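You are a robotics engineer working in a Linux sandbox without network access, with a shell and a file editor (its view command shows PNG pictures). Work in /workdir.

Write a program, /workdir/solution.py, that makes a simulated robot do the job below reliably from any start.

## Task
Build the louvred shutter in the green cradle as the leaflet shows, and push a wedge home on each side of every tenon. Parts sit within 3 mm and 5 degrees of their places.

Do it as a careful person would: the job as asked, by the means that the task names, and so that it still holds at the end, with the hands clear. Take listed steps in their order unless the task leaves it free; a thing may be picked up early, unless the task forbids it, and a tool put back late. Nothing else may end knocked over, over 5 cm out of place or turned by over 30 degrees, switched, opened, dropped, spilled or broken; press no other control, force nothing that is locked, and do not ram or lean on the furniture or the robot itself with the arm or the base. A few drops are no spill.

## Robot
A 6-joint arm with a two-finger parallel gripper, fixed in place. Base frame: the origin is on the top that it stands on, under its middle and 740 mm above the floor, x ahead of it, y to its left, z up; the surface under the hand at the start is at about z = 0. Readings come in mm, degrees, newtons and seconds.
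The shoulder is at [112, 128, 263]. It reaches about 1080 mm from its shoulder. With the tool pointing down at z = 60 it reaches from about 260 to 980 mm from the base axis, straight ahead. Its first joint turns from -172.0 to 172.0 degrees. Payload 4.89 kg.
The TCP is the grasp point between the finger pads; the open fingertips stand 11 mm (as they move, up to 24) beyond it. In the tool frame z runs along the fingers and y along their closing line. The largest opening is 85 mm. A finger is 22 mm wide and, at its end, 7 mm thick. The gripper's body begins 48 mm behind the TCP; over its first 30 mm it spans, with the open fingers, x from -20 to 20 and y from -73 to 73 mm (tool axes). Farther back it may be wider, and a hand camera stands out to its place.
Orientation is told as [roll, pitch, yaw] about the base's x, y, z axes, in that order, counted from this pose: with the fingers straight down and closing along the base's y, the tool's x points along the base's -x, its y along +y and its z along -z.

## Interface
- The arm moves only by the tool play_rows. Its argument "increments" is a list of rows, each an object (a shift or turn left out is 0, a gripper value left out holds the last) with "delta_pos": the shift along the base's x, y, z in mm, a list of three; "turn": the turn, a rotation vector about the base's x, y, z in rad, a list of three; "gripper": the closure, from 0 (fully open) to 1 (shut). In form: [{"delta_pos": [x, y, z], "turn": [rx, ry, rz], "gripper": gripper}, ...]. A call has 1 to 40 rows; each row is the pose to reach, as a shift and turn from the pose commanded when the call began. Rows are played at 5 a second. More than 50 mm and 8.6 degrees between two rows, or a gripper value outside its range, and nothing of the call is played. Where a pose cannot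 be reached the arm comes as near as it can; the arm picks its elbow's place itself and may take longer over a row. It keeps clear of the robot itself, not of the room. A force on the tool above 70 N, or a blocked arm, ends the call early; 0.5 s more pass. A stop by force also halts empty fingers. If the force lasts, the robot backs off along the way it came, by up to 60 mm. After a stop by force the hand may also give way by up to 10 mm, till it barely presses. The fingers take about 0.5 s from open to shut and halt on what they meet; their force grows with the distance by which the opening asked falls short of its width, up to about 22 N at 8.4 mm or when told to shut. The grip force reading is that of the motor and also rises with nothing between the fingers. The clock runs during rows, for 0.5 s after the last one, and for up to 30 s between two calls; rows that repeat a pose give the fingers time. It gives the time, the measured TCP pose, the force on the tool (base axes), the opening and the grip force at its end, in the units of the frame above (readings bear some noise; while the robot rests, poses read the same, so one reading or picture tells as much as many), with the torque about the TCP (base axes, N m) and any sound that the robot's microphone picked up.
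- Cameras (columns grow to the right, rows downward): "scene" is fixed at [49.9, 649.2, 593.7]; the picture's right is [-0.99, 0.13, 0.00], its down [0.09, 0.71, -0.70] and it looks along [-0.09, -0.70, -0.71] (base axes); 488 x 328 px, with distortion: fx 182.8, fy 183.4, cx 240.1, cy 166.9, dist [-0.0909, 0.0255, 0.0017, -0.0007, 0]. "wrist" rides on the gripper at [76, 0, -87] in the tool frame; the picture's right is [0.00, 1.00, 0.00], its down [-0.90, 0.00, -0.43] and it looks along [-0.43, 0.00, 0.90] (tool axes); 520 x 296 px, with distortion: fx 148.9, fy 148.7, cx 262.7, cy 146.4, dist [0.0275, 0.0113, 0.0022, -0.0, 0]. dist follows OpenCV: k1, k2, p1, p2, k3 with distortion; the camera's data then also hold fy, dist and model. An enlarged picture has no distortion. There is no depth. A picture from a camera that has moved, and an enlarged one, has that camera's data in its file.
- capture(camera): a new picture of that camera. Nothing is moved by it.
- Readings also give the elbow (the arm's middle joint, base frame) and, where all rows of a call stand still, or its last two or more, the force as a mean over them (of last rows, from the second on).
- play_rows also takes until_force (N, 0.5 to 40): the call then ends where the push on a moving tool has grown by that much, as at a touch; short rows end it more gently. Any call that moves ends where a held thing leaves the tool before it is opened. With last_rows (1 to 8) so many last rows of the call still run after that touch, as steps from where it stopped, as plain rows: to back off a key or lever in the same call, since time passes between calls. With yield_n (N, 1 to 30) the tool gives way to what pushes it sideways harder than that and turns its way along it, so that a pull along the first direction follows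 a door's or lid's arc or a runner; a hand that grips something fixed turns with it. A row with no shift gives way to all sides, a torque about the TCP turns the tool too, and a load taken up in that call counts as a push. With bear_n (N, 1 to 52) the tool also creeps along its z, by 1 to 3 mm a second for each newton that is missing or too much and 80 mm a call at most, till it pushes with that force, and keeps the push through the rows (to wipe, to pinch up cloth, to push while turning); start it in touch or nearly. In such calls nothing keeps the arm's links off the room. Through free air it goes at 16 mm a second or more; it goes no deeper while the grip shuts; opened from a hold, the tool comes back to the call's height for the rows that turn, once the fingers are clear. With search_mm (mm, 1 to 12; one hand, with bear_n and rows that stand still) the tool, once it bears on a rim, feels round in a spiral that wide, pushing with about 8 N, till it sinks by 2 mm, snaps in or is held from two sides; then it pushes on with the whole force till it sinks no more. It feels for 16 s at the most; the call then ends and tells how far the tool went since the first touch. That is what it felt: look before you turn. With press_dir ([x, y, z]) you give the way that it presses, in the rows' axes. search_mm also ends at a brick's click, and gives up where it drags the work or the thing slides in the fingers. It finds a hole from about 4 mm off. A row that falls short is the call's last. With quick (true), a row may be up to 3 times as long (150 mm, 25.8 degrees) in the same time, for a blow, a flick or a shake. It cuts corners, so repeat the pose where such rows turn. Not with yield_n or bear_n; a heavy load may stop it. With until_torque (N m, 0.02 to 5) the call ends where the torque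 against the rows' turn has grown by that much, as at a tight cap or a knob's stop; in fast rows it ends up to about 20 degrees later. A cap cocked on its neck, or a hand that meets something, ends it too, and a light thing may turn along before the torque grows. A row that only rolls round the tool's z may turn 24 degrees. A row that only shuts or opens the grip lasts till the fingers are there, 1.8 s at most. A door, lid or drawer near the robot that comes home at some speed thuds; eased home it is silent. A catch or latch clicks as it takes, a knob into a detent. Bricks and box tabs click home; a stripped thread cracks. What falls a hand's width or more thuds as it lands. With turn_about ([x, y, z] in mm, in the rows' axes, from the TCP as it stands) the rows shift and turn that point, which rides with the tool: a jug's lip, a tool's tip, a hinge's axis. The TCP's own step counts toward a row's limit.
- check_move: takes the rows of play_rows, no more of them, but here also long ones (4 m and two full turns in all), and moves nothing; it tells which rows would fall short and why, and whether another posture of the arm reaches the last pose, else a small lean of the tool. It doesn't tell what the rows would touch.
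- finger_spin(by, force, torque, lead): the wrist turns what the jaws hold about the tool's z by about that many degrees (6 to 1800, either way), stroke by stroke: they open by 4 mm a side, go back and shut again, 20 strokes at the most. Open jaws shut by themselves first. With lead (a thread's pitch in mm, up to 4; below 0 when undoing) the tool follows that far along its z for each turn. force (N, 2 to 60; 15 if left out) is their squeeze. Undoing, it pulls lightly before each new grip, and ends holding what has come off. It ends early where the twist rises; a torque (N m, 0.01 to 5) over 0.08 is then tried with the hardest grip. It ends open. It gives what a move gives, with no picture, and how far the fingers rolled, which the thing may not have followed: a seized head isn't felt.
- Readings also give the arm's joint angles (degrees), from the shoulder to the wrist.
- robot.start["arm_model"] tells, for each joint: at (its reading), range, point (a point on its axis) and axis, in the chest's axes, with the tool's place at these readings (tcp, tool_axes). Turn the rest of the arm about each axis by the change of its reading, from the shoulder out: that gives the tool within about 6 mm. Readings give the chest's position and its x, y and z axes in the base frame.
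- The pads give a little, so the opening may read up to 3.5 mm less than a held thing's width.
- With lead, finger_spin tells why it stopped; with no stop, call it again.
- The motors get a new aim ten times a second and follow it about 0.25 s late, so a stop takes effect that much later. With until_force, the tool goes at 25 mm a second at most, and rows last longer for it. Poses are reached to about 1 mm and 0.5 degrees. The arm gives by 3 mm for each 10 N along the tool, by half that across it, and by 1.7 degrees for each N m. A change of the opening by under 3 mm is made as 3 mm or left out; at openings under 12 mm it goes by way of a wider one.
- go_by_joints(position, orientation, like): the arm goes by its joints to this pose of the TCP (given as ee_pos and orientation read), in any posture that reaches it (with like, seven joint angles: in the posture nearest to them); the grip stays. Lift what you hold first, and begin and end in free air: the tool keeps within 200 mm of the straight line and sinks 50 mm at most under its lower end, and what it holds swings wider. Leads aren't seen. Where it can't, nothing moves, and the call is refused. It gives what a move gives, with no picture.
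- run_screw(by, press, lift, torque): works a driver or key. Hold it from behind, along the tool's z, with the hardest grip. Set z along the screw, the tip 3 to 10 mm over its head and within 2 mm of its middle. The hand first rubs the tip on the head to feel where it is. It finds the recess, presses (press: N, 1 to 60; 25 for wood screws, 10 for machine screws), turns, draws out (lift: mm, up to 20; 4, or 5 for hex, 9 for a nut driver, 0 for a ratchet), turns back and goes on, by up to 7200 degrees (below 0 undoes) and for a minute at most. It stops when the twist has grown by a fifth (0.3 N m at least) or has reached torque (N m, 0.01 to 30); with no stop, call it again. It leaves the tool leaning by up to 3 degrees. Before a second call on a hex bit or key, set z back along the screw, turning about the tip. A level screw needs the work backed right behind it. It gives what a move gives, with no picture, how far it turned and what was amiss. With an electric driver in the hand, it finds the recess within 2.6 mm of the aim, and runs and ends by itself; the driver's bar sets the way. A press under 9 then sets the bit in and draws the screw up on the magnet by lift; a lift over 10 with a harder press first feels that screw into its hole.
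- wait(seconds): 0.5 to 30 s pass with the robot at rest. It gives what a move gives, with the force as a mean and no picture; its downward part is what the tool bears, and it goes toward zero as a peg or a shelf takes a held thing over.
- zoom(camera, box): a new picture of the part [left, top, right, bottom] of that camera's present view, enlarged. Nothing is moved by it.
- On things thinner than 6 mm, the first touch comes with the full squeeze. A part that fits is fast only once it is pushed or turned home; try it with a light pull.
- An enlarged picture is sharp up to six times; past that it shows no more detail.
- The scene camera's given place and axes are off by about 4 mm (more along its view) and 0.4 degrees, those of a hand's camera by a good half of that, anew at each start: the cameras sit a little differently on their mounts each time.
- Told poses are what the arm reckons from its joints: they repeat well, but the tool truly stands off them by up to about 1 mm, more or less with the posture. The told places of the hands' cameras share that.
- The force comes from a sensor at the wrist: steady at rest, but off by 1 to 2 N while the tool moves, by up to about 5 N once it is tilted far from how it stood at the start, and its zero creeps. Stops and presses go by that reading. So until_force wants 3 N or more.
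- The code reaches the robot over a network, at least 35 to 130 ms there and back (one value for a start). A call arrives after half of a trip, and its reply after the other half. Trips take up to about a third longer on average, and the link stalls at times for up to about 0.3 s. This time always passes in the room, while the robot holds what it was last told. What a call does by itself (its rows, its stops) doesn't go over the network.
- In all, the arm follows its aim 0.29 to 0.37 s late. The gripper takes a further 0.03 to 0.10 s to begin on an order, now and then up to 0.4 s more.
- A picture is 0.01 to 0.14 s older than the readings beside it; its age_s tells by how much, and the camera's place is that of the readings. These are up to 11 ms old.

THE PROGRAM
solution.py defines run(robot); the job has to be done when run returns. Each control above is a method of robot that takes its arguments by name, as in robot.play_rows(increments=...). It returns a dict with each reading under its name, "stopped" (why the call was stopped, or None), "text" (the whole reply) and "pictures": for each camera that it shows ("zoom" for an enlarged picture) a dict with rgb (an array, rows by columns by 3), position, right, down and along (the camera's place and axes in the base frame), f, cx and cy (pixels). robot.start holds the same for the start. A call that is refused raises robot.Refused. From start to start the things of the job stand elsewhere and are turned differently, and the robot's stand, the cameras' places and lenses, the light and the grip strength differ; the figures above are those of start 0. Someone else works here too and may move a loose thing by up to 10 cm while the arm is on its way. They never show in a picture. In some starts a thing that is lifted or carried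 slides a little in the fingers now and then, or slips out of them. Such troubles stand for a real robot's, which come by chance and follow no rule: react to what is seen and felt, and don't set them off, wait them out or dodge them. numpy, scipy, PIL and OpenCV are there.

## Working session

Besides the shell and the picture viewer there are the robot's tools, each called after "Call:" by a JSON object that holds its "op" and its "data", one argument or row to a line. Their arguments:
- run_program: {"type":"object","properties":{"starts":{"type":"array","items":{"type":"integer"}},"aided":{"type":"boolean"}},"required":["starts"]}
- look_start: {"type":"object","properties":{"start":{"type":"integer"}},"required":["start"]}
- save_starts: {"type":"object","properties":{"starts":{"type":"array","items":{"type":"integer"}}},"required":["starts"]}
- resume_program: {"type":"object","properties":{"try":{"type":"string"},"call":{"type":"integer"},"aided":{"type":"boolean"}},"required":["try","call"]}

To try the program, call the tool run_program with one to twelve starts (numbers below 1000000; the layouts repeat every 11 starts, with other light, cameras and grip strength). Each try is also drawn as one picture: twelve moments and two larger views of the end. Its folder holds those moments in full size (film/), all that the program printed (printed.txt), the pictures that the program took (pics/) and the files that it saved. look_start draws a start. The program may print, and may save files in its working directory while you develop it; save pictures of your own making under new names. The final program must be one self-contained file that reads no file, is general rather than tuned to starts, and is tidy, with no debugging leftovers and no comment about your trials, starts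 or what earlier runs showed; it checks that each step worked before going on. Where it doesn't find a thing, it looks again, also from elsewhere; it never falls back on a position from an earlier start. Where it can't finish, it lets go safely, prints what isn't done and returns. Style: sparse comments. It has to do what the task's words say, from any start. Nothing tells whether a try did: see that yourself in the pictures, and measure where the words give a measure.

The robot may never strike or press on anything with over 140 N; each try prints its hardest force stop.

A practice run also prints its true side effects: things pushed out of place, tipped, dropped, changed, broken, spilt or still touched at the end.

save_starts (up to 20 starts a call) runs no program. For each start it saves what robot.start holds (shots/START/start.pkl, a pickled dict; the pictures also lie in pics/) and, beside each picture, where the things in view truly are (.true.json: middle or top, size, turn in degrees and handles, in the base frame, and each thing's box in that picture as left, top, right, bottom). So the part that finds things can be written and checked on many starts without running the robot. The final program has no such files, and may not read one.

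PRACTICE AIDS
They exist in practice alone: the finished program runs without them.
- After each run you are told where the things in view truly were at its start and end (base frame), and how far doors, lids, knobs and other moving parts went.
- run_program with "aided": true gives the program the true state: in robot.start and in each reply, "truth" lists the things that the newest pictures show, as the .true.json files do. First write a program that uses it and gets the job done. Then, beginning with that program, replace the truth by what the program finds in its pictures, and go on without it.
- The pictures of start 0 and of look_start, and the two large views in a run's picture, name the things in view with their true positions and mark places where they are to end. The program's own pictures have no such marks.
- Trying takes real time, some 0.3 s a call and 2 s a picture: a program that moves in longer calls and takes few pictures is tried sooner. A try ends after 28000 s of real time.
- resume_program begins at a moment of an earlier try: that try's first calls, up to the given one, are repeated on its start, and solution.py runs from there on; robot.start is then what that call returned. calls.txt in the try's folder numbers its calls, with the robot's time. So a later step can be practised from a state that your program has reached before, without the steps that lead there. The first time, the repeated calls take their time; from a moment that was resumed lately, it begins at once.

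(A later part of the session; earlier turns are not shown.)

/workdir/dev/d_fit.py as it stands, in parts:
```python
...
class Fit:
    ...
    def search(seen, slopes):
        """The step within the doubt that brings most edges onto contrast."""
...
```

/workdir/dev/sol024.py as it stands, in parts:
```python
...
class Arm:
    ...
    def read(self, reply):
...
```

```bash
cd /workdir; cat dev/b_arm.py dev/c_kit.py dev/c_parts.py dev/y_dev.py dev/z_log.py
```

```text
# ---------------------------------------------------------------- pictures and motion


class Trouble(Exception):
    """A step did not work; it may be tried again."""


def tool_turn(yaw, pitch=0.0, roll=0.0):
    return rot(Z, yaw) @ rot(Y, pitch) @ rot(X, roll) @ DOWN


class Picture:
    """An undistorted picture. Its camera rides on the mount, so it gains from later calibration."""

    def __init__(self, data, arm=None):
        self.f, self.centre = data["f"], vec(data["cx"], data["cy"])
        self.rgb = np.ascontiguousarray(data["rgb"])
        self.size = vec(self.rgb.shape[1], self.rgb.shape[0])
        if "dist" in data:
            seen = np.array([[self.f, 0, data["cx"]], [0, data["fy"], data["cy"]], [0, 0, 1]])
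            ideal = np.array([[self.f, 0, data["cx"]], [0, self.f, data["cy"]], [0, 0, 1]])
            self.rgb = cv2.undistort(self.rgb, seen, np.array(data["dist"], float), None, ideal)
        u, _, v = np.linalg.svd(np.array([data["right"], data["down"], data["along"]]).T)
        self.told = pose(data["position"], u @ v)
        self.arm = arm
        self.tool = self.told @ inv(LENS) if arm else None
        self.hand = hand_boxes(arm.width).at(self.tool) if arm else Boxes()
        self.body = arm_frames(arm.q)[1][:2] + STAND + TRUNK if arm else Boxes()
        self.cache = {}

    @property
    def camera(self):
        return self.told @ self.arm.mount if self.arm else self.told

    @property
    def eye(self):
        return self.camera[:3, 3]

    def project(self, points):
        """Pixels and depths of points."""
        local = apply(inv(self.camera), points)
        depth = np.maximum(local[..., 2], 1.0)
        return self.centre + self.f * local[..., :2] / depth[..., None], local[..., 2]

    def rays(self, pixels):
        flat = (np.asarray(pixels, float) - self.centre) / self.f
        return np.concatenate([flat, np.ones_like(flat[..., :1])], -1) @ self.camera[:3, :3].T

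    def on_plane(self, pixels, z):
        rays = self.rays(pixels)
        return self.eye + rays * ((z - self.eye[2]) / np.minimum(rays[..., 2:], -1e-3))

    def holds(self, points, border=2):
        pixels, depth = self.project(points)
        return (depth > 20) & (pixels >= border).all(-1) & (pixels <= self.size - 1 - border).all(-1)


class Arm:
    """The robot's controls in terms of poses, with the last readings."""

    def __init__(self, robot):
        self.robot = robot
        self.mount, self.bias = np.eye(4), np.eye(4)
        self.lens = robot.start["pictures"]["wrist"]
        self.read(robot.start)
        # Poses are counted as the wrist camera's place tells them.
        tool = Picture(self.lens, self).tool
        self.bias = pose(tool[:3, 3] - self.T[:3, 3], tool[:3, :3] @ self.T[:3, :3].T)
        self.read(robot.start)
        self.aim, self.opening = self.T.copy(), FULL_OPENING

    def read(self, reply):
        roll, pitch, yaw = reply["orientation"]
        self.T = pose(self.bias[:3, 3] + reply["ee_pos"], self.bias[:3, :3] @ tool_turn(yaw, pitch, roll))
        self.q = np.array(reply["joint angles"], float)[[0, 1, 3, 4, 5, 6]]
        self.force = np.array(reply["contact_force"], float)
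        self.torque = np.array(reply["ft_torque"], float)
        self.width = max(0.0, float(reply["gripper_width"]))
        self.squeeze = float(reply["grip_force"])
        self.stopped = reply["stopped"]
        self.short = "out of reach" in reply["text"]

    def rows(self, path):
        closure = float(np.clip(1 - self.opening / FULL_OPENING, 0, 1))
        return [{"delta_pos": (T[:3, 3] - self.aim[:3, 3]).tolist(),
                 "turn": log_rot(T[:3, :3] @ self.aim[:3, :3].T).tolist(), "gripper": closure} for T in path]

    def play(self, path, opening=None, **options):
        """Plays poses as rows; False if the move ended early."""
        if opening is not None:
            self.opening = opening
        dense = []
        for T in path:
            dense += between(dense[-1] if dense else self.aim, T, 49.0, 8.5)
        while dense:
            count = min(len(dense), 40)
            count = next((k for k in range(1, count) if apart(self.aim, dense[k])[1] > 170), count)
            chunk, dense = dense[:count], dense[count:]
            self.read(self.robot.play_rows(increments=self.rows(chunk), **options))
            if self.stopped or self.short:
                self.aim = self.T.copy()
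                return False
            self.aim = chunk[-1]
        return True

    def wait(self, seconds=0.5):
        self.read(self.robot.wait(seconds=seconds))

    def pixels(self, points):
        """Where the points show in the wrist camera's whole view."""
        lens = self.lens
        local = apply(inv(self.T @ LENS @ self.mount), np.reshape(points, (-1, 3)))
        flat = np.clip(local[:, :2] / np.maximum(local[:, 2:], 20), -2, 2)
        r2 = (flat ** 2).sum(1, keepdims=True)
        return vec(lens["cx"], lens["cy"]) + lens["f"] * flat * (1 + lens["dist"][0] * r2 + lens["dist"][1] * r2 ** 2)

    def picture(self, points, border=1.1):
        """An enlarged wrist picture that holds the points."""
        pixels, size = self.pixels(points), vec(*self.lens["rgb"].shape[1::-1])
        half = size / 2 * np.clip((border * np.ptp(pixels, axis=0) / size).max(), 1 / 6, 0.9)
        middle = np.clip((pixels.min(0) + pixels.max(0)) / 2, half, size - half)
        box = [int(round(v)) for v in (*(middle - half), *(middle + half))]
        return Picture(self.robot.zoom(camera="wrist", box=box)["pictures"]["zoom"], self)

    def mosaic(self, points, zoom):
        """Pictures, enlarged about that much, that hold the points between them."""
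        pixels, size = self.pixels(points), vec(*self.lens["rgb"].shape[1::-1])
        seen = ((pixels > 0) & (pixels < size)).all(1)
        points, pixels = points[seen], pixels[seen] - pixels[seen].min(0, initial=np.inf)
        span = pixels.max(0, initial=0) + 1
        tiles = pixels // (span / np.ceil(span * zoom / size)) @ (1, 100)
        return [self.picture(points[tiles == k], 1.15) for k in np.unique(tiles) if (tiles == k).mean() > 0.02]
# ---------------------------------------------------------------- the kit


class Shape:
    """A thing's bulk (boxes), the edges by which it is recognised, and the ways to hold it."""

    def __init__(self, *spans):
        self.solid = Boxes.spans(*spans)
        self.edges = np.zeros((0, 5, 3))
        self.turns, self.leans, self.grasps, self.hulls = [np.eye(4)], [], [], []
        self.foot = vec(0, 0, self.solid.corners()[..., 2].min(initial=0))
        self.rests, self.size = [pose(-self.foot)], np.abs(self.solid.corners()).max(initial=0)

    def add(self, T, a, b, one, two, dark=(0, 0, 0)):
        """An edge from a to b between two faces (their normals); dark points into a hole."""
        edge = np.vstack([apply(T, [a, b]), np.array([one, two, dark], float) @ T[:3, :3].T])
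        self.edges = np.concatenate([self.edges, edge[None]])

    def loft(self, *rings):
        """A body through rectangles (z, half x, half y), from the lowest up."""
        loops = [ring(hx, hy, z) for z, hx, hy in rings]
        self.hulls.append(np.vstack(loops))
        T, faces = np.eye(4), [[-Z] * 4]
        for low, high in zip(loops, loops[1:]):
            faces.append([unit(cross(low[k] - low[k - 1], high[k] - low[k])) for k in range(4)])
            if low[0, 2] != high[0, 2]:
                for k in range(4):
                    self.add(T, low[k - 1], high[k - 1], faces[-1][k - 1], faces[-1][k])
        faces.append([Z] * 4)
        for loop, below, above in zip(loops, faces, faces[1:]):
            for k in range(4):
                self.add(T, loop[k - 1], loop[k], below[k], above[k])
        return self

    def holes(self, places, hx, hy, dark=True):
        for T in places:
            loop = ring(hx, hy, 0)
            for k in range(4):
                self.add(T, loop[k - 1], loop[k], Z, Z, -unit(loop[k - 1] + loop[k]) * dark)
        return self

    def include(self, other, T):
        self.solid += other.solid.at(T)
        edges = other.edges @ T[:3, :3].T
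        edges[:, :2] += T[:3, 3]
        self.edges = np.concatenate([self.edges, edges])
        return self

    def plate(self, outline, z):
        """The upper edges of an upright body with this outline (anticlockwise)."""
        loop = [vec(x, y, z) for x, y in outline]
        for k in range(len(loop)):
            self.add(np.eye(4), loop[k - 1], loop[k], Z, unit(cross(loop[k] - loop[k - 1], Z)))
        return self


def ring(hx, hy, z):
    return np.array([(hx, hy, z), (-hx, hy, z), (-hx, -hy, z), (hx, -hy, z)], float)


def outline(x0, x1, y0, y1):
    return [(x1, y1), (x0, y1), (x0, y0), (x1, y0)]


def block(hx, hy, hz):
    return Shape((-hx, hx, -hy, hy, -hz, hz)).loft((-hz, hx, hy), (hz, hx, hy))


def cradle_shape():
    sides = list(itertools.product((-1, 1), repeat=2))
    shape = Shape((-173, 173, -75, 75, 0, PLATE), *[(s * 106, s * 171.5, t * 18, t * 33.3, PLATE, 31.3) for s, t in sides],
                  *[(s * 161.5, s * 171.5, -33, 33, PLATE, 31.3) for s in (-1, 1)])
    shape.plate(outline(-173, 173, -75, 75), PLATE)
    for s, (c, z) in itertools.product((-1, 1), ((0, 29.6), (1.8, 32))):
        half = [(172.5 - c, 34 - c), (105.3 + c, 34 - c), (105.3 + c, 17.6 + c), (160.8 + c, 17.6 + c)]
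        shape.plate([(s * x, s * y) for x, y in half + [(x, -y) for x, y in half[::-1]]], z)
    return shape


def board_shape(racks, holes, hx, hy):
    shape = Shape((-125, 125, -165, 165, 0, BOARD), *[(x0, x1, -y, y, BOARD, RACK) for x0, x1, y in racks])
    for x0, x1, y in racks:
        shape.plate(outline(x0, x1, -y, y), RACK)
    return shape.plate(outline(-125, 125, -165, 165), BOARD).holes([level(x, y, RACK) for x, y in holes], hx, hy)


def leaflet_shape():
    shape = Shape(*[(-211, 211, 25 * k, 195, 0, 44 * k) for k in range(1, 7)])
    slope = pose((0, 0, 2), rot(X, 60.3))
    shape.solid += Boxes.spans((-211, 211, -3, 305, -30, 0.5)).at(slope)
    return shape.holes([slope @ pose((0, 151.5, 0))], 210.5, 151.5, dark=False)


PLATE, BOARD, RACK = 14.0, 8.0, 22.0
MORTISES = (-138.0, 0.0, 138.0)
SLOTS = (-105.0, -81.0, -57.0, -33.0, 33.0, 57.0, 81.0, 105.0)
SLAT_PLACES = [(x, y) for x in (-70.0, -2.0) for y in (-120.0, -40.0, 40.0, 120.0)]
RAIL_PLACES = [(80.0, y) for y in (-110.0, 0.0, 110.0)]
WEDGE_PLACES = [(71.0, y) for y in range(-125, 126, 50)]

CRADLE, LEAFLET = cradle_shape(), leaflet_shape()
SLAT_BOARD = board_shape([(-97, 25, 144.5), (53, 89, 144)], WEDGE_PLACES, 6.2, 3.5)
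STILE_BOARD = board_shape([(52, 108, 140)], RAIL_PLACES, 10.2, 6.2)
LOWER = block(160, 17, 15).holes([level(x, 0, 15) for x in MORTISES], 10.15, 6.25)
LOWER.holes([level(x, 0, 15, 45) for x in SLOTS], 16.15, 3.7)
UPPER = block(160, 17, 15).holes([level(x, 0, 15) for x in MORTISES], 17.65, 6.3)
SLAT = Shape((-16, 16, -3.5, 3.5, -55.5, 55.5))
SLAT.loft((-55.5, 15, 2.5), (-54.5, 16, 3.5), (54.5, 16, 3.5), (55.5, 15, 2.5))
RAIL = Shape((-18, 18, -17, 17, -53.5, 36.5), (-10, 10, -6, 6, -66.5, 66.5))
RAIL.loft((-66.5, 9, 5), (-65.5, 10, 6), (-53.5, 10, 6)).loft((-53.5, 18, 17), (36.5, 18, 17))
RAIL.loft((36.5, 10, 6), (64.7, 10, 6), (66.3, 8.5, 4.5))
WEDGE = Shape((-4, 4, -6, 6, 6, 17), (-3, 3, -6, 6, -6, 6), (-2.3, 2.3, -6, 6, -17, -6))
WEDGE.loft((-17, 2.2, 5.8), (17, 4.65, 5.8))
SLAT.turns = [np.eye(4), pose(R=rot(Y, 180))]
for _side in (1, -1):
    SLAT.rests += [pose(3.5 * Z, rot(X, 90 * _side))]
    RAIL.rests += [pose(17 * Z, rot(X, 90 * _side)), pose(18 * Z, rot(Y, 90 * _side))]
    WEDGE.rests += [pose(5.8 * Z, rot(X, 90 * _side)), pose(3.4 * Z, rot(Y, 85.9 * _side))]
WEDGE.leans = [pose(13 * Z, rot(axis, slant)) for axis in (X, Y) for slant in (45, -45)]
BOARDS = {SLAT_BOARD: (SLAT, [level(x, y, BOARD + 55.5) for x, y in SLAT_PLACES]),
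          STILE_BOARD: (RAIL, [level(x, y, RACK + 53.5) for x, y in RAIL_PLACES])}
STILES = (LOWER, UPPER)
KIT = {LOWER: 1, UPPER: 1, RAIL: 3, SLAT: 8, WEDGE: 6}
NAMES = {LOWER: "lower stile", UPPER: "upper stile", RAIL: "rail", SLAT: "slat", WEDGE: "wedge"}


class Grasp:
    """A way to hold a part: the tool's pose in its frame, with the fingers leaning about their closing line.

    A skewed grasp comes in askew, for parts at the end of the arm's reach."""

    def __init__(self, closing, width, tip, lean, cost, skew=0.0, length=Z, up=Z):
        along = rot(closing, lean) @ -up
        self.width, self.skew, self.cost = width, skew, cost + abs(lean) / 2 + 3 * abs(skew)
        self.tool = pose(tip - tip_reach(width) * along, np.array([cross(closing, along), closing, along]).T)
        self.pads = pose(tip - 8 * along, np.array([cross(closing, up), closing, up]).T)
        self.pick = turned(self.tool, rot(length, skew), self.pads[:3, 3])
        self.lean = lean


def pinches(closing, width, points, bite, leans, cost=0.0, skews=(0,), length=Z):
    """Grasps whose fingertips reach by the bite past one of the points."""
    return [Grasp(s * closing, width, point + bite * rot(s * closing, lean) @ -Z, lean, cost + 3 * k, skew, length)
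            for k, point in enumerate(points) for lean in leans for s in (1, -1) for skew in skews]


def low_tip(closing, lean, up, down):
    """Where the fingertips' middle is, from the corner of theirs that is farthest down."""
    edge = cross(closing, rot(closing, lean) @ up)
    return -11 * edge * np.sign(round(edge @ down, 6))


def nips(closing, width, heights, reach):
    """Grasps for a thin part that lies flat: the pads' low corners reach that far past its axis."""
    grasps = []
    for z, s, lean in itertools.product(heights, (1, -1), both(38, 45, 52, 62, 72, 90, 110, 130)):
        down = unit(rot(s * closing, lean) @ -Z * (1, 1, 0))
        tip = z * Z + reach * down + low_tip(s * closing, lean, Z, down)
        grasps.append(Grasp(s * closing, width, tip, lean, 8 + heights[0] - z))
    return grasps


def tenon_grasps(closing, width, shoulder):
    """Grasps by a tenon, with the fingers just clear of its shoulder."""
    out = np.sign(shoulder)
    return [Grasp(s * closing, width, (shoulder + out * (2 + 11 * np.sin(np.radians(abs(slant))))) * Z
                  + 5 * rot(s * closing, slant) @ -Z * out * (1, 1, 0), slant, 70, up=out * Z)
            for s in (1, -1) for slant in both(35, 50, 65, 90)]


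def spans(width, rest):
    """Grasps from end to end, to take a lying part out of a narrow place."""
    up, reach = rest[2, :3], rest[2, 3] - 1.3
    length = unit(Z - up * up[2])
    ways = [(0, side) for side in [0] + both(3, 5.5, 8)] + [(lean, 0) for lean in both(12, 20, 28, 35, 42, 50)]
    return [Grasp(s * length, width, side * cross(length, up) - reach * up + low_tip(s * length, lean, up, -up),
                  lean, 60 + 2 * abs(side), up=up) for s in (1, -1) for lean, side in ways]


def both(*values):
    return [s * v for v in values for s in (1, -1)]


LEANS = [0] + both(12, 25, 38, 45, 52)
SKEWS = [0] + both(6, 12, 17)
LOWER.grasps = UPPER.grasps = pinches(Y, 34, [(x, 0, 3) for x in (0, 14, -14)], 11, LEANS[:5], 0, SKEWS, X)
SLAT.grasps = pinches(X, 32, [(0, y, 44) for y in (0, 4, -4, 7, -7)], 9, LEANS[:7]) + nips(X, 32, (46, 20), 2.2)
for _closing, _width in ((Y, 34), (X, 36)):
    RAIL.grasps += pinches(_closing, _width, [(0, 0, 24)], 10, LEANS, _width - 34)
    RAIL.grasps += pinches(_closing, _width, [(0, 0, -6)], 8, both(65, 78, 90, 102, 115, 130), 0, SKEWS)
for _shoulder in (-53.5, 36.5):
    RAIL.grasps += tenon_grasps(X, 20, _shoulder) + tenon_grasps(Y, 12, _shoulder)
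WEDGE.grasps = (pinches(Y, 11.6, [(0, 0, 11)], 4, LEANS) + pinches(X, 8.6, [(0, 0, 11)], 4, LEANS, 25)
                + nips(Y, 11.6, (12, 9), 3.0) + nips(X, 8.6, (12,), 4.5))
for _rest in WEDGE.rests[1:]:
    WEDGE.grasps += spans(34, _rest)


np.set_printoptions(precision=2,suppress=True,linewidth=200)
import pickle,os
OUT=open('notes.txt','w')
def say(*a): print(*a,file=OUT,flush=True)
def fm(T): return f"{T[:3,3].round(1)}{np.degrees(log_rot(T[:3,:3])).round(1)}".replace('  ',' ').replace('  ',' ')
def _st(s,tag,h=None):
    a=s.arm; say('   ',tag,'' if h is None else f'h={h:.1f}','t',round(a.time),'aim-p',(a.aim[:3,3]-a.T[:3,3]).round(1),'F',a.force,'w',a.width,str(a.stopped or '')[:40],a.sound)
Pilot.st=_st
def save_state(p):
    a=p.arm; names={id(v):k for k,v in globals().items() if isinstance(v,Shape) and k.isupper()}; steps={id(t):k for k,t in p.done.items()}
    pickle.dump(dict(site=p.site,driven=p.driven,felt=p.felt,cast=p.cast,mount=a.mount,bias=a.bias,lens=a.lens,aim=a.aim,opening=a.opening,things=[(t.name,names[id(t.shape)],t.T,t.sure,steps.get(id(t))) for t in p.things]),open(f'state_{len(LOG._log)-1+globals().get("CALL0",0)}.pkl','wb'))
    say('-- state',len(LOG._log)-1+globals().get("CALL0",0),'done',len(p.done))
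def load_state(robot,path):
    global CALL0
    CALL0=int(path.split('_')[-1][:-4]); st=pickle.load(open(path,'rb')); a=Arm.__new__(Arm); a.robot=robot; a.mount,a.bias,a.lens,a.aim,a.opening=(st[k] for k in ('mount','bias','lens','aim','opening')); a.wait(0.5)
    p=Builder(a); p.things=[Thing(globals()[s],T) for n,s,T,_,_ in st['things']]; p.cast=st['cast']; p.cradle=p.things[0]; p.site=st['site']; p.room=ROOM.at(p.site); p.driven=st['driven']; p.felt=st.get('felt',-1.3)
    for t,x in zip(p.things,st['things']): t.sure=x[3]
    for k,t in sorted((x[4],t) for t,x in zip(p.things,st['things']) if x[4] is not None): t.seat=p.seat(k); p.done[k]=t
    return p


# ---- dev only
import pickle as _pickle, time as _time
class _Logged:
    def __init__(s,robot):
        s._r=robot; s.start=robot.start; s.Refused=robot.Refused; s._log=[('start',{},robot.start)]; s._n=0
    def __getattr__(s,name):
        def call(**kw):
            try: r=getattr(s._r,name)(**kw)
            except s.Refused as e:
                s._log.append((name,kw,str(e))); raise
            c=dict(r); c['pictures']={k:{a:b for a,b in v.items() if a!='rgb'} for k,v in r.get('pictures',{}).items()}
            s._log.append((name,kw,c)); return r
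        return call
_read=Arm.read
def _rd(s,r):
    _read(s,r); s.time=r.get('time_s'); t=r.get('text',''); i=t.lower().find('sound'); s.sound=t[i:i+60] if i>=0 else ''
Arm.read=_rd
_run=run
def run(robot):
    global LOG
    LOG=r=_Logged(robot)
    try: _run(r)
    finally: _pickle.dump(r._log,open('log.pkl','wb'))
```

```bash
cd /workdir; cat dev/d_fit.py dev/d_find.py; cat dev/dry.py dev/e19.py dev/lg.py dev/sm.py
```

```text
# ---------------------------------------------------------------- fitting shapes to pictures


def freedom(frame, shifts, turns):
    """Twists about the frame's origin, one for each free axis, as large as they are in doubt."""
    twists = [np.r_[s * frame[:3, k], 0, 0, 0] for k, s in enumerate(shifts) if s]
    for k, s in enumerate(turns):
        if s:
            w = np.radians(s) * frame[:3, k]
            twists.append(np.r_[cross(frame[:3, 3], w), w])
    return np.array(twists).reshape(-1, 6)


def resting(T, shift, turn, rise=0.0, tip=0.0):
    return freedom(pose(T[:3, 3]), (shift, shift, rise), (tip, tip, turn))


def twisted(T, twist):
    v, w = twist[:3], twist[3:]
    return pose(T[:3, 3] + v + cross(w, T[:3, 3]), exp_rot(w) @ T[:3, :3])


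def edge_points(shape, T, picture, others):
    """Visible points along the shape's edges, with their edge's direction and number."""
    edges = shape.edges
    a, b = apply(T, edges[:, 0]), apply(T, edges[:, 1])
    sight = picture.eye - (a + b) / 2
    distance = np.linalg.norm(sight, axis=1)
    facing = np.einsum("nij,nj->ni", edges[:, 2:4] @ T[:3, :3].T, sight / distance[:, None])
    pixels = np.linalg.norm(picture.project(a)[0] - picture.project(b)[0], axis=1)
    counts = np.where((facing.max(1) > 0.04) & (pixels > 5), np.clip(pixels / 7, 1, 40), 0).astype(int)
    which = np.repeat(np.arange(len(edges)), counts)
    share = np.concatenate([(np.arange(n) + 0.8) / (n + 0.6) for n in counts])
    points = a[which] + (b - a)[which] * share[:, None]
    seen = picture.holds(points, 4)
    seen[seen] = ~(shape.solid.grown(-0.4).at(T) + others + picture.hand.grown(1.5)).hide(picture.eye, points[seen])
    which = which[seen]
    along = (b - a)[which] / np.linalg.norm(b - a, axis=1)[which, None]
    return points[seen], along, edges[which, 4] @ T[:3, :3].T, which


class Sighting:
    """The contrast steps that a picture shows across a shape's predicted edges."""

    def __init__(self, shape, T, picture, others, twists, spread):
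        points, along, dark, which = edge_points(shape, T, picture, others)
        self.count = len(points)
        if not self.count:
            return
        camera = picture.camera
        pixels, depth = picture.project(points)
        tangent = picture.project(points + 0.1 * along)[0] - pixels
        tangent /= np.maximum(np.linalg.norm(tangent, axis=1, keepdims=True), 1e-9)
        self.normal = normal = np.c_[-tangent[:, 1], tangent[:, 0]]
        local = np.c_[normal * picture.f, -((pixels - picture.centre) * normal).sum(1)] / depth[:, None]
        slope = local @ camera[:3, :3].T
        self.by_twist = np.c_[slope, np.cross(points, slope)] @ twists.T
        self.by_mount = -np.c_[local, np.cross(apply(inv(camera), points), local)]
        self.scale = picture.f / depth
        self.weight = np.minimum(1.0, 5.0 / np.bincount(which)[which])
        self.points, self.pixels, self.which = points, pixels, which

        reach = int(np.clip(spread * np.linalg.norm(self.by_twist, axis=1).max() + 5, 6, 70))
        steps = np.arange(-reach, reach + 0.1, 0.5)
        if "smooth" not in picture.cache:
            picture.cache["smooth"] = cv2.GaussianBlur(picture.rgb.astype(np.float32), (0, 0), 0.6)
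        profile = 0
        for side in (-1.5, 0, 1.5):
            at = ((pixels + side * tangent)[:, None] + normal[:, None] * steps[:, None]).astype(np.float32)
            profile = profile + cv2.remap(picture.cache["smooth"], at[..., 0], at[..., 1], cv2.INTER_CUBIC,
                                          borderMode=cv2.BORDER_REPLICATE) / 3
        change = 2 * ndimage.gaussian_filter1d(profile, 1.4, axis=1, order=1, mode="nearest")
        size = np.linalg.norm(change, axis=2)
        darker = -np.sign(change.sum(2))
        strength = size / (size + 4 + 0.04 * profile.mean(2))
        strength[darker * np.sign((slope * dark).sum(1))[:, None] < 0] = 0
        left, middle, right = size[:, :-2], size[:, 1:-1], size[:, 2:]
        strength = np.where((middle > left) & (middle >= right), strength[:, 1:-1], 0) ** 2
        offset = steps[1:-1] + 0.25 * (left - right) / np.minimum(left - 2 * middle + right, -1e-6)
        best = np.argsort(-strength, axis=1)[:, :3 + reach // 8]
        self.offset, self.strength, self.darker = (np.take_along_axis(v, best, 1).astype(np.float32)
                                                   for v in (offset, strength, darker[:, 1:-1]))

    def match(self, predicted, width):
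        miss = (self.offset - predicted[..., None].astype(np.float32)) / np.float32(width)
        return self.strength * np.exp(-0.5 * miss * miss)


class Fit:
    """A shape's pose from its edges in pictures: T, and support (the share of edges found)."""

    MOUNT_DOUBT = np.r_[2.5, 2.5, 4.0, np.radians([0.25] * 3)]

    def __init__(self, shape, T, pictures, twists, others=Boxes(), search=True, calibrate=False):
        self.T, self.support, self.count = T, 0.0, 0
        moved = np.zeros(len(twists) + 6 * calibrate)
        for stage in range(0 if search else 1, 4):
            seen = [Sighting(shape, self.T, p, others, twists, (2.5, 0.7, 0.0, 0.0)[stage]) for p in pictures]
            self.seen = seen = [s for s in seen if s.count]
            self.count = sum(s.count for s in seen)
            if self.count < 6:
                self.support = 0.0
                return
            slopes = [np.c_[s.by_twist, s.by_mount * self.MOUNT_DOUBT] if calibrate else s.by_twist for s in seen]
            step = self.settle(seen, slopes, moved, stage) if stage else self.search(seen, slopes)
            moved = moved + step
            if calibrate:
                change = step[-6:] * self.MOUNT_DOUBT
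                pictures[0].arm.mount = pictures[0].arm.mount @ pose(change[:3], exp_rot(change[3:]))
            self.T = twisted(T, moved[:len(twists)] @ twists)

    @staticmethod
    def search(seen, slopes):
        """The step within the doubt that brings most edges onto contrast."""
        random, count = np.random.default_rng(0), slopes[0].shape[1]
        doubt = max(np.sqrt((J ** 2).sum(1).mean()) for J in slopes)
        trials, size = np.vstack([np.zeros(count), 1.2 * random.normal(size=(900, count))]), 0.3
        for _ in range(7):
            width = max(1.2, 0.8 * size * doubt)
            score = sum(s.match(trials @ J.T, width).max(2) @ np.sqrt(s.weight) for s, J in zip(seen, slopes))
            trials = trials[np.argsort(-score * (1 - 0.012 * (trials ** 2).sum(1)))[:20]]
            best = trials[0]
            trials = np.vstack([trials, np.repeat(trials, 15, 0) + size * random.normal(size=(300, count))])
            size *= 0.68
        return best

    def settle(self, seen, slopes, moved, stage):
        """Least squares on the nearest steps. Each picture may be a little bloated and shifted."""
        first = len(moved)
        known = np.r_[moved, np.zeros(3 * len(seen))]
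        x = np.zeros_like(known)
        for width in ((3.0, 2.2, 1.6), (1.8, 1.3, 1.0), (1.3, 1.0, 0.9, 0.9))[stage - 1]:
            lhs, rhs, found, total = np.eye(len(x)), -known, 0.0, 0.0
            for k, (s, slope) in enumerate(zip(seen, slopes)):
                J = np.c_[slope, np.zeros((s.count, 3 * len(seen)))]
                if len(seen) > 1:
                    J[:, first + 3 * k:first + 3 * k + 2] = 0.25 * s.normal * s.scale[:, None]
                match = s.match(J @ x, width + 0.3)
                pick = np.arange(s.count), match.argmax(1)
                J[:, first + 3 * k + 2] = 0.4 * s.darker[pick]
                s.miss = s.offset[pick] - J @ x
                match = s.strength[pick] * np.exp(-0.5 * (s.miss / width) ** 2)
                s.trust = match / (match + 0.12)
                w = s.weight * s.trust * np.sqrt(s.strength[pick]) / 0.5 ** 2
                lhs, rhs = lhs + J.T @ (J * w[:, None]), rhs + J.T @ (w * s.offset[pick])
                found, total = found + np.sqrt(s.weight) @ s.trust, total + np.sqrt(s.weight).sum()
            x = np.linalg.solve(lhs, rhs)
        self.support = found / total
        self.doubt = np.sqrt(np.diag(np.linalg.inv(lhs))[:first])
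        return x[:first]


# ---------------------------------------------------------------- finding things by colour

CELL = 5.0


def tints(picture):
    """Logarithms of the red, green and blue."""
    if "tints" not in picture.cache:
        picture.cache["tints"] = np.log(cv2.GaussianBlur(picture.rgb, (0, 0), 0.7) + np.float32(8)).transpose(2, 0, 1)
    return picture.cache["tints"]


def sample(picture, field, points):
    """The field's values where the points show, and zero where they don't."""
    at = picture.project(points)[0].astype(np.float32)
    return cv2.remap(np.float32(field), at[..., 0], at[..., 1], cv2.INTER_LINEAR) * picture.holds(points)


def greens(picture):
    r, g, b = tints(picture)
    return (g > r) & (2 * g - r - b > 0.27) & (r > b)


def find_cradle(pictures):
    """The green plate's rough pose (its y away from the robot), or None."""
    x, y = np.meshgrid(np.arange(-700, 1100, CELL), np.arange(-1000, 1000, CELL))
    grid, evidence = np.dstack([x, y, np.full_like(x, 10)]), 0
    for picture in pictures:
        r, _, b = tints(picture)
        evidence = evidence + sample(picture, 1.1 * greens(picture) - 1.0 * (b - r > 0.04) - 0.1, grid)
    evidence = np.float32(np.clip(evidence, -1, 1.3))
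    kx, ky = np.meshgrid(*[np.arange(-45, 46) * CELL] * 2)
    best, found = 0.35, None
    for yaw in range(0, 180, 3):
        u, v = np.abs(np.dstack([kx, ky]) @ rot(Z, yaw)[:2, :2]).transpose(2, 0, 1)
        inside = (u < 175) & (v < 75)
        around = (u < 195) & (v < 100) & ~inside
        score = (cv2.filter2D(evidence, -1, np.float32(inside))
                 - 0.5 * cv2.filter2D(np.maximum(evidence, -0.3), -1, np.float32(around))) / inside.sum()
        if score.max() > best:
            k = np.unravel_index(score.argmax(), score.shape)
            away = (rot(Z, yaw) @ Y) @ grid[k] > 0
            best, found = score.max(), level(x[k], y[k], 0, yaw if away else yaw + 180)
    return found


def hue(picture, shape, cast, height):
    """How much each pixel looks like the shape's stuff, from -1 to 1; cast is the table's red over blue."""
    r, g, b = tints(picture)
    warm = r - b - cast
    if shape is WEDGE:
        size = int(picture.f * 12 / norm(picture.on_plane(picture.size / 2, height) - picture.eye)) * 2 + 5
        red = cv2.GaussianBlur(r - g, (0, 0), 0.8)
        ground = cv2.morphologyEx(cv2.GaussianBlur(red, (0, 0), 2), cv2.MORPH_OPEN, np.ones((size, size)))
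        field = np.minimum(red - ground - 0.11, red - cast / 3 - 0.2) / 0.06
    elif shape is SLAT:
        field = (warm - 0.65) / 0.12
    elif shape in BOARDS:
        field = (warm - 0.09) / 0.05
    else:
        bright = np.minimum(g - max(np.percentile(g, 99.5), 5.3) + 0.14, warm - 0.03) / 0.05
        field = np.maximum.reduce([(warm * np.exp(r) - 48) / 14, (warm - 0.55) / 0.1, bright])
    return np.where(greens(picture), -1, np.clip(field, -1, 1))


def covered(picture, boxes, stage=Boxes()):
    """The pixels that the boxes take up, but for what lies behind the stage's top."""
    pixels = np.dstack(np.meshgrid(*[(np.arange(n // 4) + 0.5) * n / (n // 4) - 0.5 for n in picture.size]))
    far = picture.eye + 3000 * picture.rays(pixels).reshape(-1, 3)
    if len(stage.c):
        on_top = picture.on_plane(pixels, stage.corners()[..., 2].max() + 3).reshape(-1, 3)
        far = np.where((tops_under(stage.grown(5), on_top) > 0)[:, None], on_top, far)
    mask = np.float32(boxes.hide(picture.eye, far).reshape(pixels.shape[:2]))
    return cv2.resize(mask, picture.rgb.shape[1::-1]) > 0.2


def tops_under(boxes, points):
    """The height of the highest of the level boxes that each point lies on or over; else zero."""
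    local = np.einsum("nij,...ni->...nj", boxes.a, points[..., None, :] - boxes.c)
    tops = (boxes.c + boxes.h)[:, 2]
    under = (np.abs(local) < boxes.h)[..., :2].all(-1) & (tops < points[..., 2:] + 15)
    return (under * tops).max(-1, initial=0)


class Hunt:
    """Looks for poses in which a shape's stuff shows inside it, and not around it, in all of the pictures."""

    def __init__(self, shape, pictures, scout, known, allowed):
        self.shape, self.pictures, self.allowed = shape, pictures, allowed
        self.random = random = np.random.default_rng(2)
        self.floors, self.decoys = scout.floors(), np.reshape(scout.decoys[shape], (-1, 3))
        self.stage = stage = scout.stage() if shape is WEDGE else Boxes()
        self.levels = [0] if shape in BOARDS else [0, 0, BOARD, BOARD, PLATE, RACK, *(stage.c + stage.h)[:, 2]]
        self.fields = [np.float32(hue(p, shape, scout.cast, max(self.levels) ** 0.9 + 4)
                                  * ~covered(p, known.grown(2) + p.hand.grown(3) + p.body, stage)) for p in pictures]
        boxes = shape.solid[:1] if shape in BOARDS else shape.solid
        corners, self.margin = boxes.corners(), 3 + boxes.h.max() / 25
        self.reach = np.linalg.norm(corners, axis=2).max()
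        which = random.integers(len(boxes.c), size=300)
        spread = random.uniform(-1, 1, (300, 3))
        self.inner = np.vstack([*boxes.grown(-0.8).corners(), (boxes.c[which] + 0.9 * spread * boxes.h[which])[:50]])
        spread[np.arange(300), random.integers(3, size=300)] *= 1e6
        outer = boxes.c[which] + np.clip(spread, -1, 1) * (boxes.h[which] + self.margin)
        clear = (np.abs(outer[:, None] - boxes.c) - boxes.h).max(2).min(1) > 0.9 * self.margin
        self.outer = outer[clear & ((np.abs(spread[:, 2]) < 1) | (boxes.h[:, 2].max() > 30))][:60]

    def scores(self, poses):
        points = np.vstack([self.inner, self.outer]) @ poses[:, :3, :3].transpose(0, 2, 1) + poses[:, None, :3, 3]
        total, count, least = np.zeros(points.shape[:2]), np.zeros(points.shape[:2]), np.ones(points.shape[:2])
        for picture, field in zip(self.pictures, self.fields):
            near = picture.holds(poses[:, :3, 3], -picture.f * self.reach / 250)
            near &= ~self.stage.grown((8, 8, -5)).hide(picture.eye, poses[:, :3, 3])
            if near.any():
                values = sample(picture, field, points[near])
                total[near] += values
                count[near] += values != 0
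                least[near] = np.where(values != 0, np.minimum(least[near], values), least[near])
        n = len(self.inner)
        inside, around = (total / (count + 0.5))[:, :n].mean(1), (np.maximum(least, 0) * (count > 0))[:, n:].mean(1)
        return inside - 0.8 * around - self.oddness(poses)

    def oddness(self, poses):
        """A penalty for floating, for sinking into the table and for places that deceived before."""
        places = poses[:, :3, 3]
        lowest = (poses[:, 2, :3] @ self.inner.T).min(1) + places[:, 2]
        floating = np.maximum(lowest - np.maximum(tops_under(self.floors, places), BOARD) - 1, 0)
        decoys = (np.linalg.norm(places[:, None] - self.decoys, axis=2) < 35).sum(1)
        return 0.01 * floating + 0.03 * np.maximum(-lowest, 0) + 0.15 * decoys + 2 * ~self.allowed(places)

    def seeds(self, count):
        """Resting poses that touch pixels of the right colour."""
        random, poses = self.random, []
        rests = np.array([level(0, 0, 0, yaw) @ T for yaw in range(0, 360, 5) for T in 2 * self.shape.rests + self.shape.leans])
        for picture, field in zip(self.pictures, self.fields):
            pixels = np.argwhere(field > 0.2)[:, ::-1]
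            for height in self.levels:
                spots = picture.on_plane(pixels, height + 12)
                able = pixels[self.allowed(spots, 40 + self.reach / 2)
                              & (tops_under(self.floors.grown((20, 20, 0)), spots) >= height)]
                if len(able):
                    n = min(count // len(self.levels), 2 * len(able)) + 1
                    T = rests[random.integers(len(rests), size=n)]
                    T[:, 2, 3] += height
                    p = np.einsum("nij,nj->ni", T[:, :3, :3], self.inner[random.integers(len(self.inner), size=n)]) + T[:, :3, 3]
                    T[:, :3, 3] += picture.on_plane(able[random.integers(len(able), size=n)], p[:, 2:]) - p
                    poses.append(T)
        return np.concatenate(poses + [np.zeros((0, 4, 4))])

    def best(self):
        """The best score and its pose."""
        poses, free = self.seeds(6000 // len(self.pictures)), self.shape not in BOARDS
        if not len(poses):
            return -1.0, None
        for size, keep in zip(0.65 ** np.arange(8), (60, 40, 30, 20, 12, 8, 6, 6)):
            kept = []
            for T in poses[np.argsort(-self.scores(poses))[:400]]:
                if len(kept) < keep and all(np.abs((T - K)[:3] * (*[self.reach] * 3, 1)).max() > size * self.reach / 4 for K in kept):
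                    kept.append(T)
            poses = np.repeat(kept, 20, 0)
            steps = size * self.random.normal(size=(len(poses), 6)) * (np.arange(len(poses)) % 20 > 0)[:, None]
            steps *= self.random.random(steps.shape) < 0.6
            poses[:, :3, :3] = Rotation.from_rotvec(steps[:, :3] * (0.05 * free, 0.05 * free, 0.25)).as_matrix() @ poses[:, :3, :3]
            poses[:, :3, 3] += steps[:, 3:] * (self.reach / 5, self.reach / 5, 4 * free)
        scores = self.scores(poses)
        return scores.max(), poses[scores.argmax()]

    def strike(self, T):
        """Takes the shape at this pose out of the pictures."""
        for picture, field in zip(self.pictures, self.fields):
            field[covered(picture, self.shape.solid.grown(self.margin).at(T))] = 0


class Match(Hunt):
    """A hunt round one place, where the shape's outline has to cover its stuff."""

    def __init__(self, shape, pictures, scout, known, T):
        radius = 28 + shape.size / 5
        super().__init__(shape, pictures, scout, known,
                         lambda p, margin=0: np.linalg.norm(p - T[:3, 3], axis=-1) < radius + margin)
        self.decoys = self.decoys[:0]
        for picture, field in zip(pictures, self.fields):
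            field[(field > 0) & ~covered(picture, shape.solid.grown(radius).at(T))] = 0

    def scores(self, poses):
        gain, total = np.zeros(len(poses)), 1.0
        for picture, field in zip(self.pictures, self.fields):
            small = cv2.resize(field, None, fx=0.5, fy=0.5, interpolation=cv2.INTER_AREA)
            total += np.maximum(small, 0).sum()
            hulls = [picture.project(hull @ poses[:, :3, :3].transpose(0, 2, 1) + poses[:, None, :3, 3])[0]
                     for hull in self.shape.hulls]
            for k, outlines in enumerate(zip(*[np.int32(4 * hull - 2) for hull in hulls])):
                mask = np.zeros(small.shape, np.uint8)
                for points in outlines:
                    cv2.fillConvexPoly(mask, cv2.convexHull(points), 1, shift=3)
                gain[k] += cv2.mean(small, mask)[0] * cv2.countNonZero(mask)
        return gain / total - self.oddness(poses)
# kinematic dry run of the whole job on the offline worlds
import lib,sys,time,pickle,traceback,os
from lib import *
from multiprocessing import Pool
WS=pickle.load(open('/workdir/dev/worlds.pkl','rb')); OUT=[]
class _L: _log=[]
lib.LOG=_L; lib.save_state=lambda p:None; lib.fm=lambda T:''
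lib.say=lambda *a: OUT.append(' '.join(map(str,a))) if str(a[0])[:2]=='!!' else None
Pilot.st=lambda *a:None
class F:
    def __init__(s,sh,T,*a,**k): s.T=T; s.support=.8; s.count=50; s.doubt=0
lib.Fit=F
class Pic:
    def __init__(s,T): s.tool=T
class A(Arm):
    def __init__(s): s.width=s.opening=85.; s.aim=s.T=pose((500,0,300),tool_turn(0)); s.q=joints_for(s.T); s.mount=np.eye(4); s.force=np.zeros(3); s.squeeze=20; s.stopped=None; s.rows_=0
    def play(s,path,opening=None,**o):
        if opening is not None: s.opening=opening
        p=s.p; s.stopped=None
        if s.opening or not p.held: s.width=s.opening
        fr=sys._getframe(1); names=[]
        while fr and len(names)<3: names.append(fr.f_code.co_name); fr=fr.f_back
        if names[0]=='pick' and opening==0: s.width=sys._getframe(1).f_locals['grasp'].width
        for T in path:
            for U in between(s.aim,T,49,8.5):
                q=joints_for(U); s.rows_+=1
                if q is None: OUT.append(f'LIMIT {names} {U[:3,3].round()}'); continue
                s.q=q; hand=hand_boxes(s.width).at(U); links=arm_frames(q)[1]
                if not self_clear(q,links,hand,9): OUT.append(f'SELF {names} {U[:3,3].round()}')
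                for t in p.things:
                    if t is not p.held and norm(t.place-U[:3,3])>t.shape.size*.9*(t.shape in KIT)+12*(t.shape in KIT) and (hand+links[1:]).gap(t.solid,2)<-.7 and not (t.shape is CRADLE and 0): OUT.append(f'HIT {t.name} {names} {U[:3,3].round()}')
            s.aim=s.T=T
        return True
    def picture(s,*a): return Pic(s.T)
def touch(s,depth): s.arm.stopped='x'; return True
def bear(s,f,d): return True
def rec(s,part,pics): pass
Fitter.touch=touch; Fitter.bear=bear; Scout.recognise=rec
def seek(s,shape,near): raise StopIteration
Scout.seek=seek
def press(s,top,f,old=Fitter.press,**k): old(s,top,f,**k); return 0
Fitter.press=press
def drag(s,part,first,shift,old=Fitter.drag):
    T=part.T; s.arm.force[2]=7; old(s,part,first,shift); s.arm.force[2]=0; part.T=shifted(T,.9*shift)
Fitter.drag=drag
def reach(s,part,grasp,o,old=Fitter.reach_down): old(s,part,grasp,o); s.arm.play([part.T@grasp.pick]); return s.arm.T
Fitter.reach_down=reach
def one(n):
    OUT.clear(); t0=time.time(); a=A(); a.p=p=Builder(a); p.things=[Thing(getattr(lib,k),T) for k,T in WS[n]]; p.cradle=p.things[0]; p.site=p.things[1].T@inv(BEHIND); p.room=ROOM.at(p.site)
    for t in p.things[4:]:
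        t.sure=t.shape is SLAT
        if t.shape is WEDGE and abs(t.T[2,2])<.12: t.T=p.at_rest(WEDGE,t.T)
    try: p.assemble(); p.withdraw()
    except StopIteration: OUT.append('ran out')
    except Exception: OUT.append(traceback.format_exc(limit=-1).replace("\n","")[-150:])
    return f"{n} done {len(p.done)} rows {a.rows_} {time.time()-t0:.0f}s "+' | '.join(list(dict.fromkeys(OUT))[:6])
if __name__=='__main__':
    for l in Pool(2).map(one,[int(a) for a in sys.argv[1:]] or range(11),1): print(l.replace("'",""))
def run(robot):
    p=load_state(robot,'/workdir/runs/033_start105/state_547.pkl'); a=p.arm
    w=p.loose(WEDGE)[0]; B=p.loose(SLAT_BOARD)[0]
    try:
        for want in (40,-40,60,-60):
            f,o,s=min(p.shoves(w),key=lambda x:abs(x[2]@B.T[:3,1]-want).round()); was=w.place.copy()
            p.shove(w,f,o,s); p.inspect(w); print(want,round(s@B.T[:3,1]),round(angle(f[:3,2],-Z)),round(o),'moved',(B.T[:3,:3].T@(w.place-was)).round(1))
        p.assemble()
    except Trouble as e: print('Stopped',e)
    p.withdraw(); print(p.undone())
# lg.py run call [nlines]: the notes of the handling that holds that call, compactly
import sys,re
L=open(f'/workdir/runs/{sys.argv[1]}/notes.txt').read().splitlines(); c=int(sys.argv[2]); n=int(sys.argv[3]) if len(sys.argv)>3 else 30
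i=max(k for k,l in enumerate(L) if l.startswith('==') and int(l.split()[-1])<=c)
out=[]
for l in L[i:]:
    if out and l.startswith('=='): break
    if re.match(r'\s+(servo|down|ease|lift)',l) and 'all' not in sys.argv: continue
    l=re.sub(r'stopped in row.*','STOP',l); l=re.sub(r' t \d+|aim-p \[0. 0. 0.\]| w [\d.]+(?= *(STOP|$))','',l) if 'shut' not in l else l
    if 'base' in l: l=re.sub(r' \[[^\[]*\]$','',l)
    out.append(re.sub(r'\s+',' ',l).replace('[ ','[').replace('-0. ','0 ').replace('0. ','0 ').strip())
print('\n'.join(out[:n]))
# compact summary of runs' notes: one token per handling
import sys,re,glob
for pat in sys.argv[1:]:
  for d in sorted(glob.glob(f'/workdir/runs/{pat}')):
    out=[]; cur=None
    for l in open(d+'/notes.txt'):
        l=l.strip()
        if l.startswith('== grasp'):
            m=re.match(r'== grasp (\w)\w* ?\w* \[(.*?)\] (\S+) (\S+) (\S+) (\S+) .* to \[(.*?)\] call (\d+)',l)
            z=float(m[7].split()[2]); odd=float(m[3])>20
            out.append(m[1]+(f"({m[4]}{'s'+m[5] if m[5]!='0' else ''},w{m[6]},z{z:.0f}@{m[8]})" if odd else '')); 
        elif l.startswith('rim') : out[-1]+='.'
        elif l.startswith('== drag'): out.append('DRAG@'+l.split()[-1])
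        elif l.startswith('!!'): out.append('<'+re.sub(r"Trouble|Lost|[()']|None|stopped in.*|the |call ",'',l[3:]).strip()+'>')
        elif l.startswith('after'):
            s=float(l.split()[-2])
            if s<.5: out[-1]+=f'a{s}'
        elif l.startswith('retouch'): out.append('R'+l.split()[1][2:])
        elif l.startswith('cradle'): out.append('cal%.2f'%float(re.search(r'\] (0\.\d+)',l)[1]))
    print(d.split('/')[-1],' '.join(out))
```

```bash
cd /workdir; grep -n "state_\|-- state" runs/041_start112/notes.txt | sed -n 10,20p; awk '/-- state 3[45]/,0' runs/041_start112/notes.txt | cut -c1-220 | head -70
```

```text
192:-- state 261 done 9
215:-- state 289 done 10
239:-- state 318 done 11
262:-- state 346 done 12
299:-- state 397 done 12
-- state 346 done 12
inspect upper stile 0.66 ['0.59+0.62', '0.86+0.67'] [ 24.7 571.1 22.5][ 4. -5.5 -156.2] tilt 4.9
== grasp upper stile [ 25. 571.  22.] 0.0 0 0 34 [0. 0. 0.] to [310. 184. 149.] call 351
pre upper stile [-0.2 -0.2 0. ][ 0. -0.1 -0.1] 0.86 55
    down  t 552 aim-p [-0.8  1.3  0.3] F [0.6 0.4 0.6] w 51.9  
    shut  t 554 aim-p [-0.7  1.  -0.2] F [-0.1 -0.1  0.3] w 33.9  
    lift  t 556 aim-p [-0.1  0.8  0.5] F [ 0.5  0.  -1.5] w 33.9  
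  held [0. 0.2 0. ][-0. 0.7 0.2] 0.79 32 slid [-0.3 0.3 2.5][-0. -2.2 0.1] 0.78
  base [-0. 0.8 0. ][ 0. 0. -0.] 0.85 46
  held [ 0.2 0.2 -0. ][-0. 0.8 0.1] 0.84 32 slid [0. 0.2 0.7][-0. 0.3 0.1] 0.84
  base [-0. 0.8 0. ][ 0. 0. -0.] 0.85 47
  servo [-0.42  0.75  0.05] 0.68
  servo [-0.42  0.65  0.25] 0.68
  servo [-0.02  0.15  0.25] 0.68
    rim h=-5.4 t 570 aim-p [-0.4  0.1 -0.6] F [0.1 0.8 1.3] w 33.9  
    in h=21.0 t 572 aim-p [0. 0. 0.] F [ 0.2 -0.1 -1.3] w 33.9 stopped in row 5: the force on the tool  
    bear [-0.5 -0.6] h=3.8 t 574 aim-p [ 0.   0.2 -1.2] F [ 0.3 -0.3 -0.9] w 33.9  
    bear [-0.6 -0.8] h=9.5 t 575 aim-p [-0.   0.5 -0.5] F [ 0.3  0.2 -1.2] w 33.9  
    bear [-1.1 -0.1] h=13.7 t 577 aim-p [ 0.4  0.  -1.3] F [ 1.3 -0.1  0.7] w 33.9  
    bear [-0.6 -0.1] h=16.2 t 578 aim-p [ 0.1 -0.3 -3.8] F [ 1.1 -0.3  5.2] w 33.9  
    bear [0.6 0. ] h=16.9 t 580 aim-p [-1.1 -0.7 -8.1] F [-2.1  1.5 19.4] w 33.9  
    bear [0.5 0.2] h=17.2 t 581 aim-p [-1.6 -1.  -9.8] F [-1.1  0.3 23.7] w 33.9  
    bear [ 0.4 -0.1] h=17.3 t 582 aim-p [ -2.1  -1.  -11.7] F [-0.3  1.1 29.6] w 33.9  
    ease  t 584 aim-p [ 0.   0.3 -0.8] F [ 1.1  0.8 -1.2] w 33.9  
after [0. 0.6 0. ][-0. -0.2 -0.3] 0.84 60
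stile [ -0.7 -1.6 149. ][ 0. 0. 179.8] 0.72
    touch h=2.2 t 598 aim-p [0. 0. 0.] F [0.2 0.5 1.5] w 0.0 stopped in row 17: the force on the tool 
    bear [0.1 0.2] h=0.5 t 600 aim-p [-0.5 -0.7 -4.5] F [-1.3  1.1 14.4] w 0.0  
    bear [0.7 0.7] h=0.7 t 601 aim-p [-1.4 -1.7 -7.8] F [-1.5  1.4 23. ] w 0.0  
    bear [0.8 0.2] h=0.8 t 602 aim-p [-2.1 -1.8 -9.7] F [-2.6  3.2 28.2] w 0.0  
    retouch h=1.8 t 606 aim-p [0. 0. 0.] F [0.7 0.1 0.8] w 0.0 stopped in row 4: the force on the tool  
    touch h=6.9 t 612 aim-p [0. 0. 0.] F [-0.3  0.3  1.8] w 0.0 stopped in row 12: the force on the tool 
    bear [0.1 0.2] h=0.8 t 613 aim-p [-0.7 -0.4 -4.2] F [ 0.   0.5 10.9] w 0.0  
    bear [ 0.5 -0.3] h=1.0 t 615 aim-p [-1.7 -0.3 -8.7] F [-1.4  0.5 24.5] w 0.0  
    bear [ 0.3 -0.7] h=1.1 t 616 aim-p [ -2.    0.3 -10.6] F [-1.1  1.  27.2] w 0.0  
    retouch h=7.1 t 619 aim-p [0. 0. 0.] F [-0.1 -0.1  1.7] w 0.0 stopped in row 5: the force on the tool  
!! not settled
-- state 397 done 12
!! Lost('the upper stile is not where it was seen') call 402 None
hunt upper stile 0.38 [-50.5 378.4 23.2][ 1.2 -2.4 168.3]
  stile 18 lower stile 0.14
hunt upper stile 0.21 [ 76.7 504.2 26.9][-3.7 0.1 98. ]
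hunt upper stile 0.42 [140.8 194.8 19.7][ -0.4 -1.8 -41.3]
  stile 18 upper stile 0.43
inspect upper stile 0.17 ['0.12+-0.13', '0.09+0.13'] [ 98.3 295.5 24.4][ 0.5 0.8 -19.1] tilt 0.9
!! Lost('the upper stile is not recognised') call 427 None
hunt upper stile 0.41 [ 32.7 346.4 18.8][ -1.7 4.2 -131. ]
  stile 18 upper stile 0.2
inspect upper stile 0.15 ['0.11+-0.08', '0.11+0.08'] [ 40.4 317.3 18. ][ 0.2 -4.6 161.5] tilt 3.3
!! Lost('the upper stile is not recognised') call 440 None
hunt upper stile 0.37 [ 35. 350.3 24.9][ -2.7 3.7 -134.3]
  stile 18 lower stile 0.11
hunt upper stile 0.13 [149.5 445.8 26.9][ 0.7 4. 64.5]
hunt upper stile 0.41 [143.1 193.4 22.2][ -0.5 0.3 -43.7]
  stile 18 upper stile 0.43
inspect upper stile 0.17 ['0.11+0.10', '0.12+0.06'] [115.4 290.7 23. ][ 0. -0. 158.8] tilt 0.0
!! Lost('the upper stile is not recognised') call 468 None
hunt upper stile 0.38 [ 33.9 345.3 23.6][ 1.  1.2 -131.3]
  stile 18 upper stile 0.18
inspect upper stile 0.34 ['0.08+-1.69', '0.09+-1.67'] [ 51.6 449.1 23. ][-0. -0. 83.5] tilt 0.0
!! Lost('the upper stile is not recognised') call 481 None
hunt upper stile 0.41 [-12.4 378.8 21.5][ -3.4 2.1 166.2]
  stile 18 lower stile 0.16
hunt upper stile 0.21 [203.8 408.1 27.2][ -0.1 1.4 156.4]
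hunt upper stile 0.41 [142.4 197.6 24.7][ 1.8 -3. -41.4]
  stile 18 upper stile 0.43
inspect upper stile 0.12 ['0.14+-0.04', '0.09+-0.04'] [ 93.2 300.5 37. ][ 0. 0. 162.6] tilt 0.0
!! Lost('the upper stile is not recognised') call 506 None
hunt upper stile 0.38 [ 30.6 348. 18.3][ -1.3 -1.1 -134.9]
  stile 18 upper stile 0.19
```

```bash
cd /workdir; python3 - <<'E'
import glob,re
for d in sorted(glob.glob('runs/0[234]*')):
    try: L=open(d+'/notes.txt').read().splitlines()
    except: continue
    for i,l in enumerate(L):
        if l.startswith('== grasp upper') and l.split('to')[-1].count('149'):
            h=None;b=0;seq=[];tt=[]
            for m in L[i+1:i+60]:
                if m.startswith('=='): break
                m=m.strip()
                if m.startswith('in h='): h=float(m.split()[1][2:]); b=0; seq.append(h)
                if m.startswith('bear') and h is not None and not tt: b=float(re.search(r'h=(\S+)',m)[1])
                if m.startswith('ease'): tt.append('|')
                if m.startswith('touch') and len(tt)<3 and tt: tt.append(m.split()[1][2:])
            print(d[5:],seq,h and round(h-b,1),tt)
E
grep -n "upper" runs/041_start112/printed.txt | head; ls runs/041_start112 | head -40
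```

```text
021_start10 [0.2, -0.1, -0.2, -0.2, -0.2, -0.3] -0.3 ['|']
026_start21 [1.7] -5.3 ['|', '-1.1', '-0.9']
026_start22 [0.4] -0.9 ['|', '-0.5', '-0.6']
029_start23 [0.9] -0.2 ['|', '-0.8', '-1.1']
029_start25 [-0.2] -0.6 ['|', '-1.0', '-1.3']
029_start28 [0.4] -4.8 ['|', '-0.2', '-0.3']
029_start30 [] None []
029_start30 [0.6] -0.9 ['|', '-1.4', '-1.3']
029_start32 [0.2] 0.1 ['|', '-0.4', '-0.5']
033_start101 [0.2] -0.2 ['|', '-0.9', '-0.2']
033_start103 [0.4] -4.4 ['|', '-0.8', '-0.6']
033_start104 [] None []
033_start104 [0.7] 0.5 ['|', '-0.5', '-0.4']
033_start105 [-0.0] -0.0 ['|', '-1.0', '-1.1']
033_start106 [-0.1] -6.6 ['|', '-0.9', '-0.9']
033_start108 [22.5, 0.1] -0.3 ['|', '-0.9', '-0.9']
041_start111 [0.3] -7.0 ['|', '-0.5', '-0.3']
041_start112 [21.0] 3.7 ['|', '2.2', '6.9']
041_start114 [0.5] -1.7 ['|', '-0.5', '-0.7']
1:Stopped: the upper stile is not recognised
2:Not done: 1 x upper stile not fitted; 6 x wedge not fitted; 6 x wedge not pushed home
calls.txt
film
film.png
log.pkl
notes.txt
pics
printed.txt
solution.py
state_117.pkl
state_139.pkl
state_162.pkl
state_186.pkl
state_211.pkl
state_235.pkl
state_261.pkl
state_289.pkl
state_318.pkl
state_346.pkl
state_36.pkl
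state_397.pkl
state_66.pkl
state_91.pkl
```

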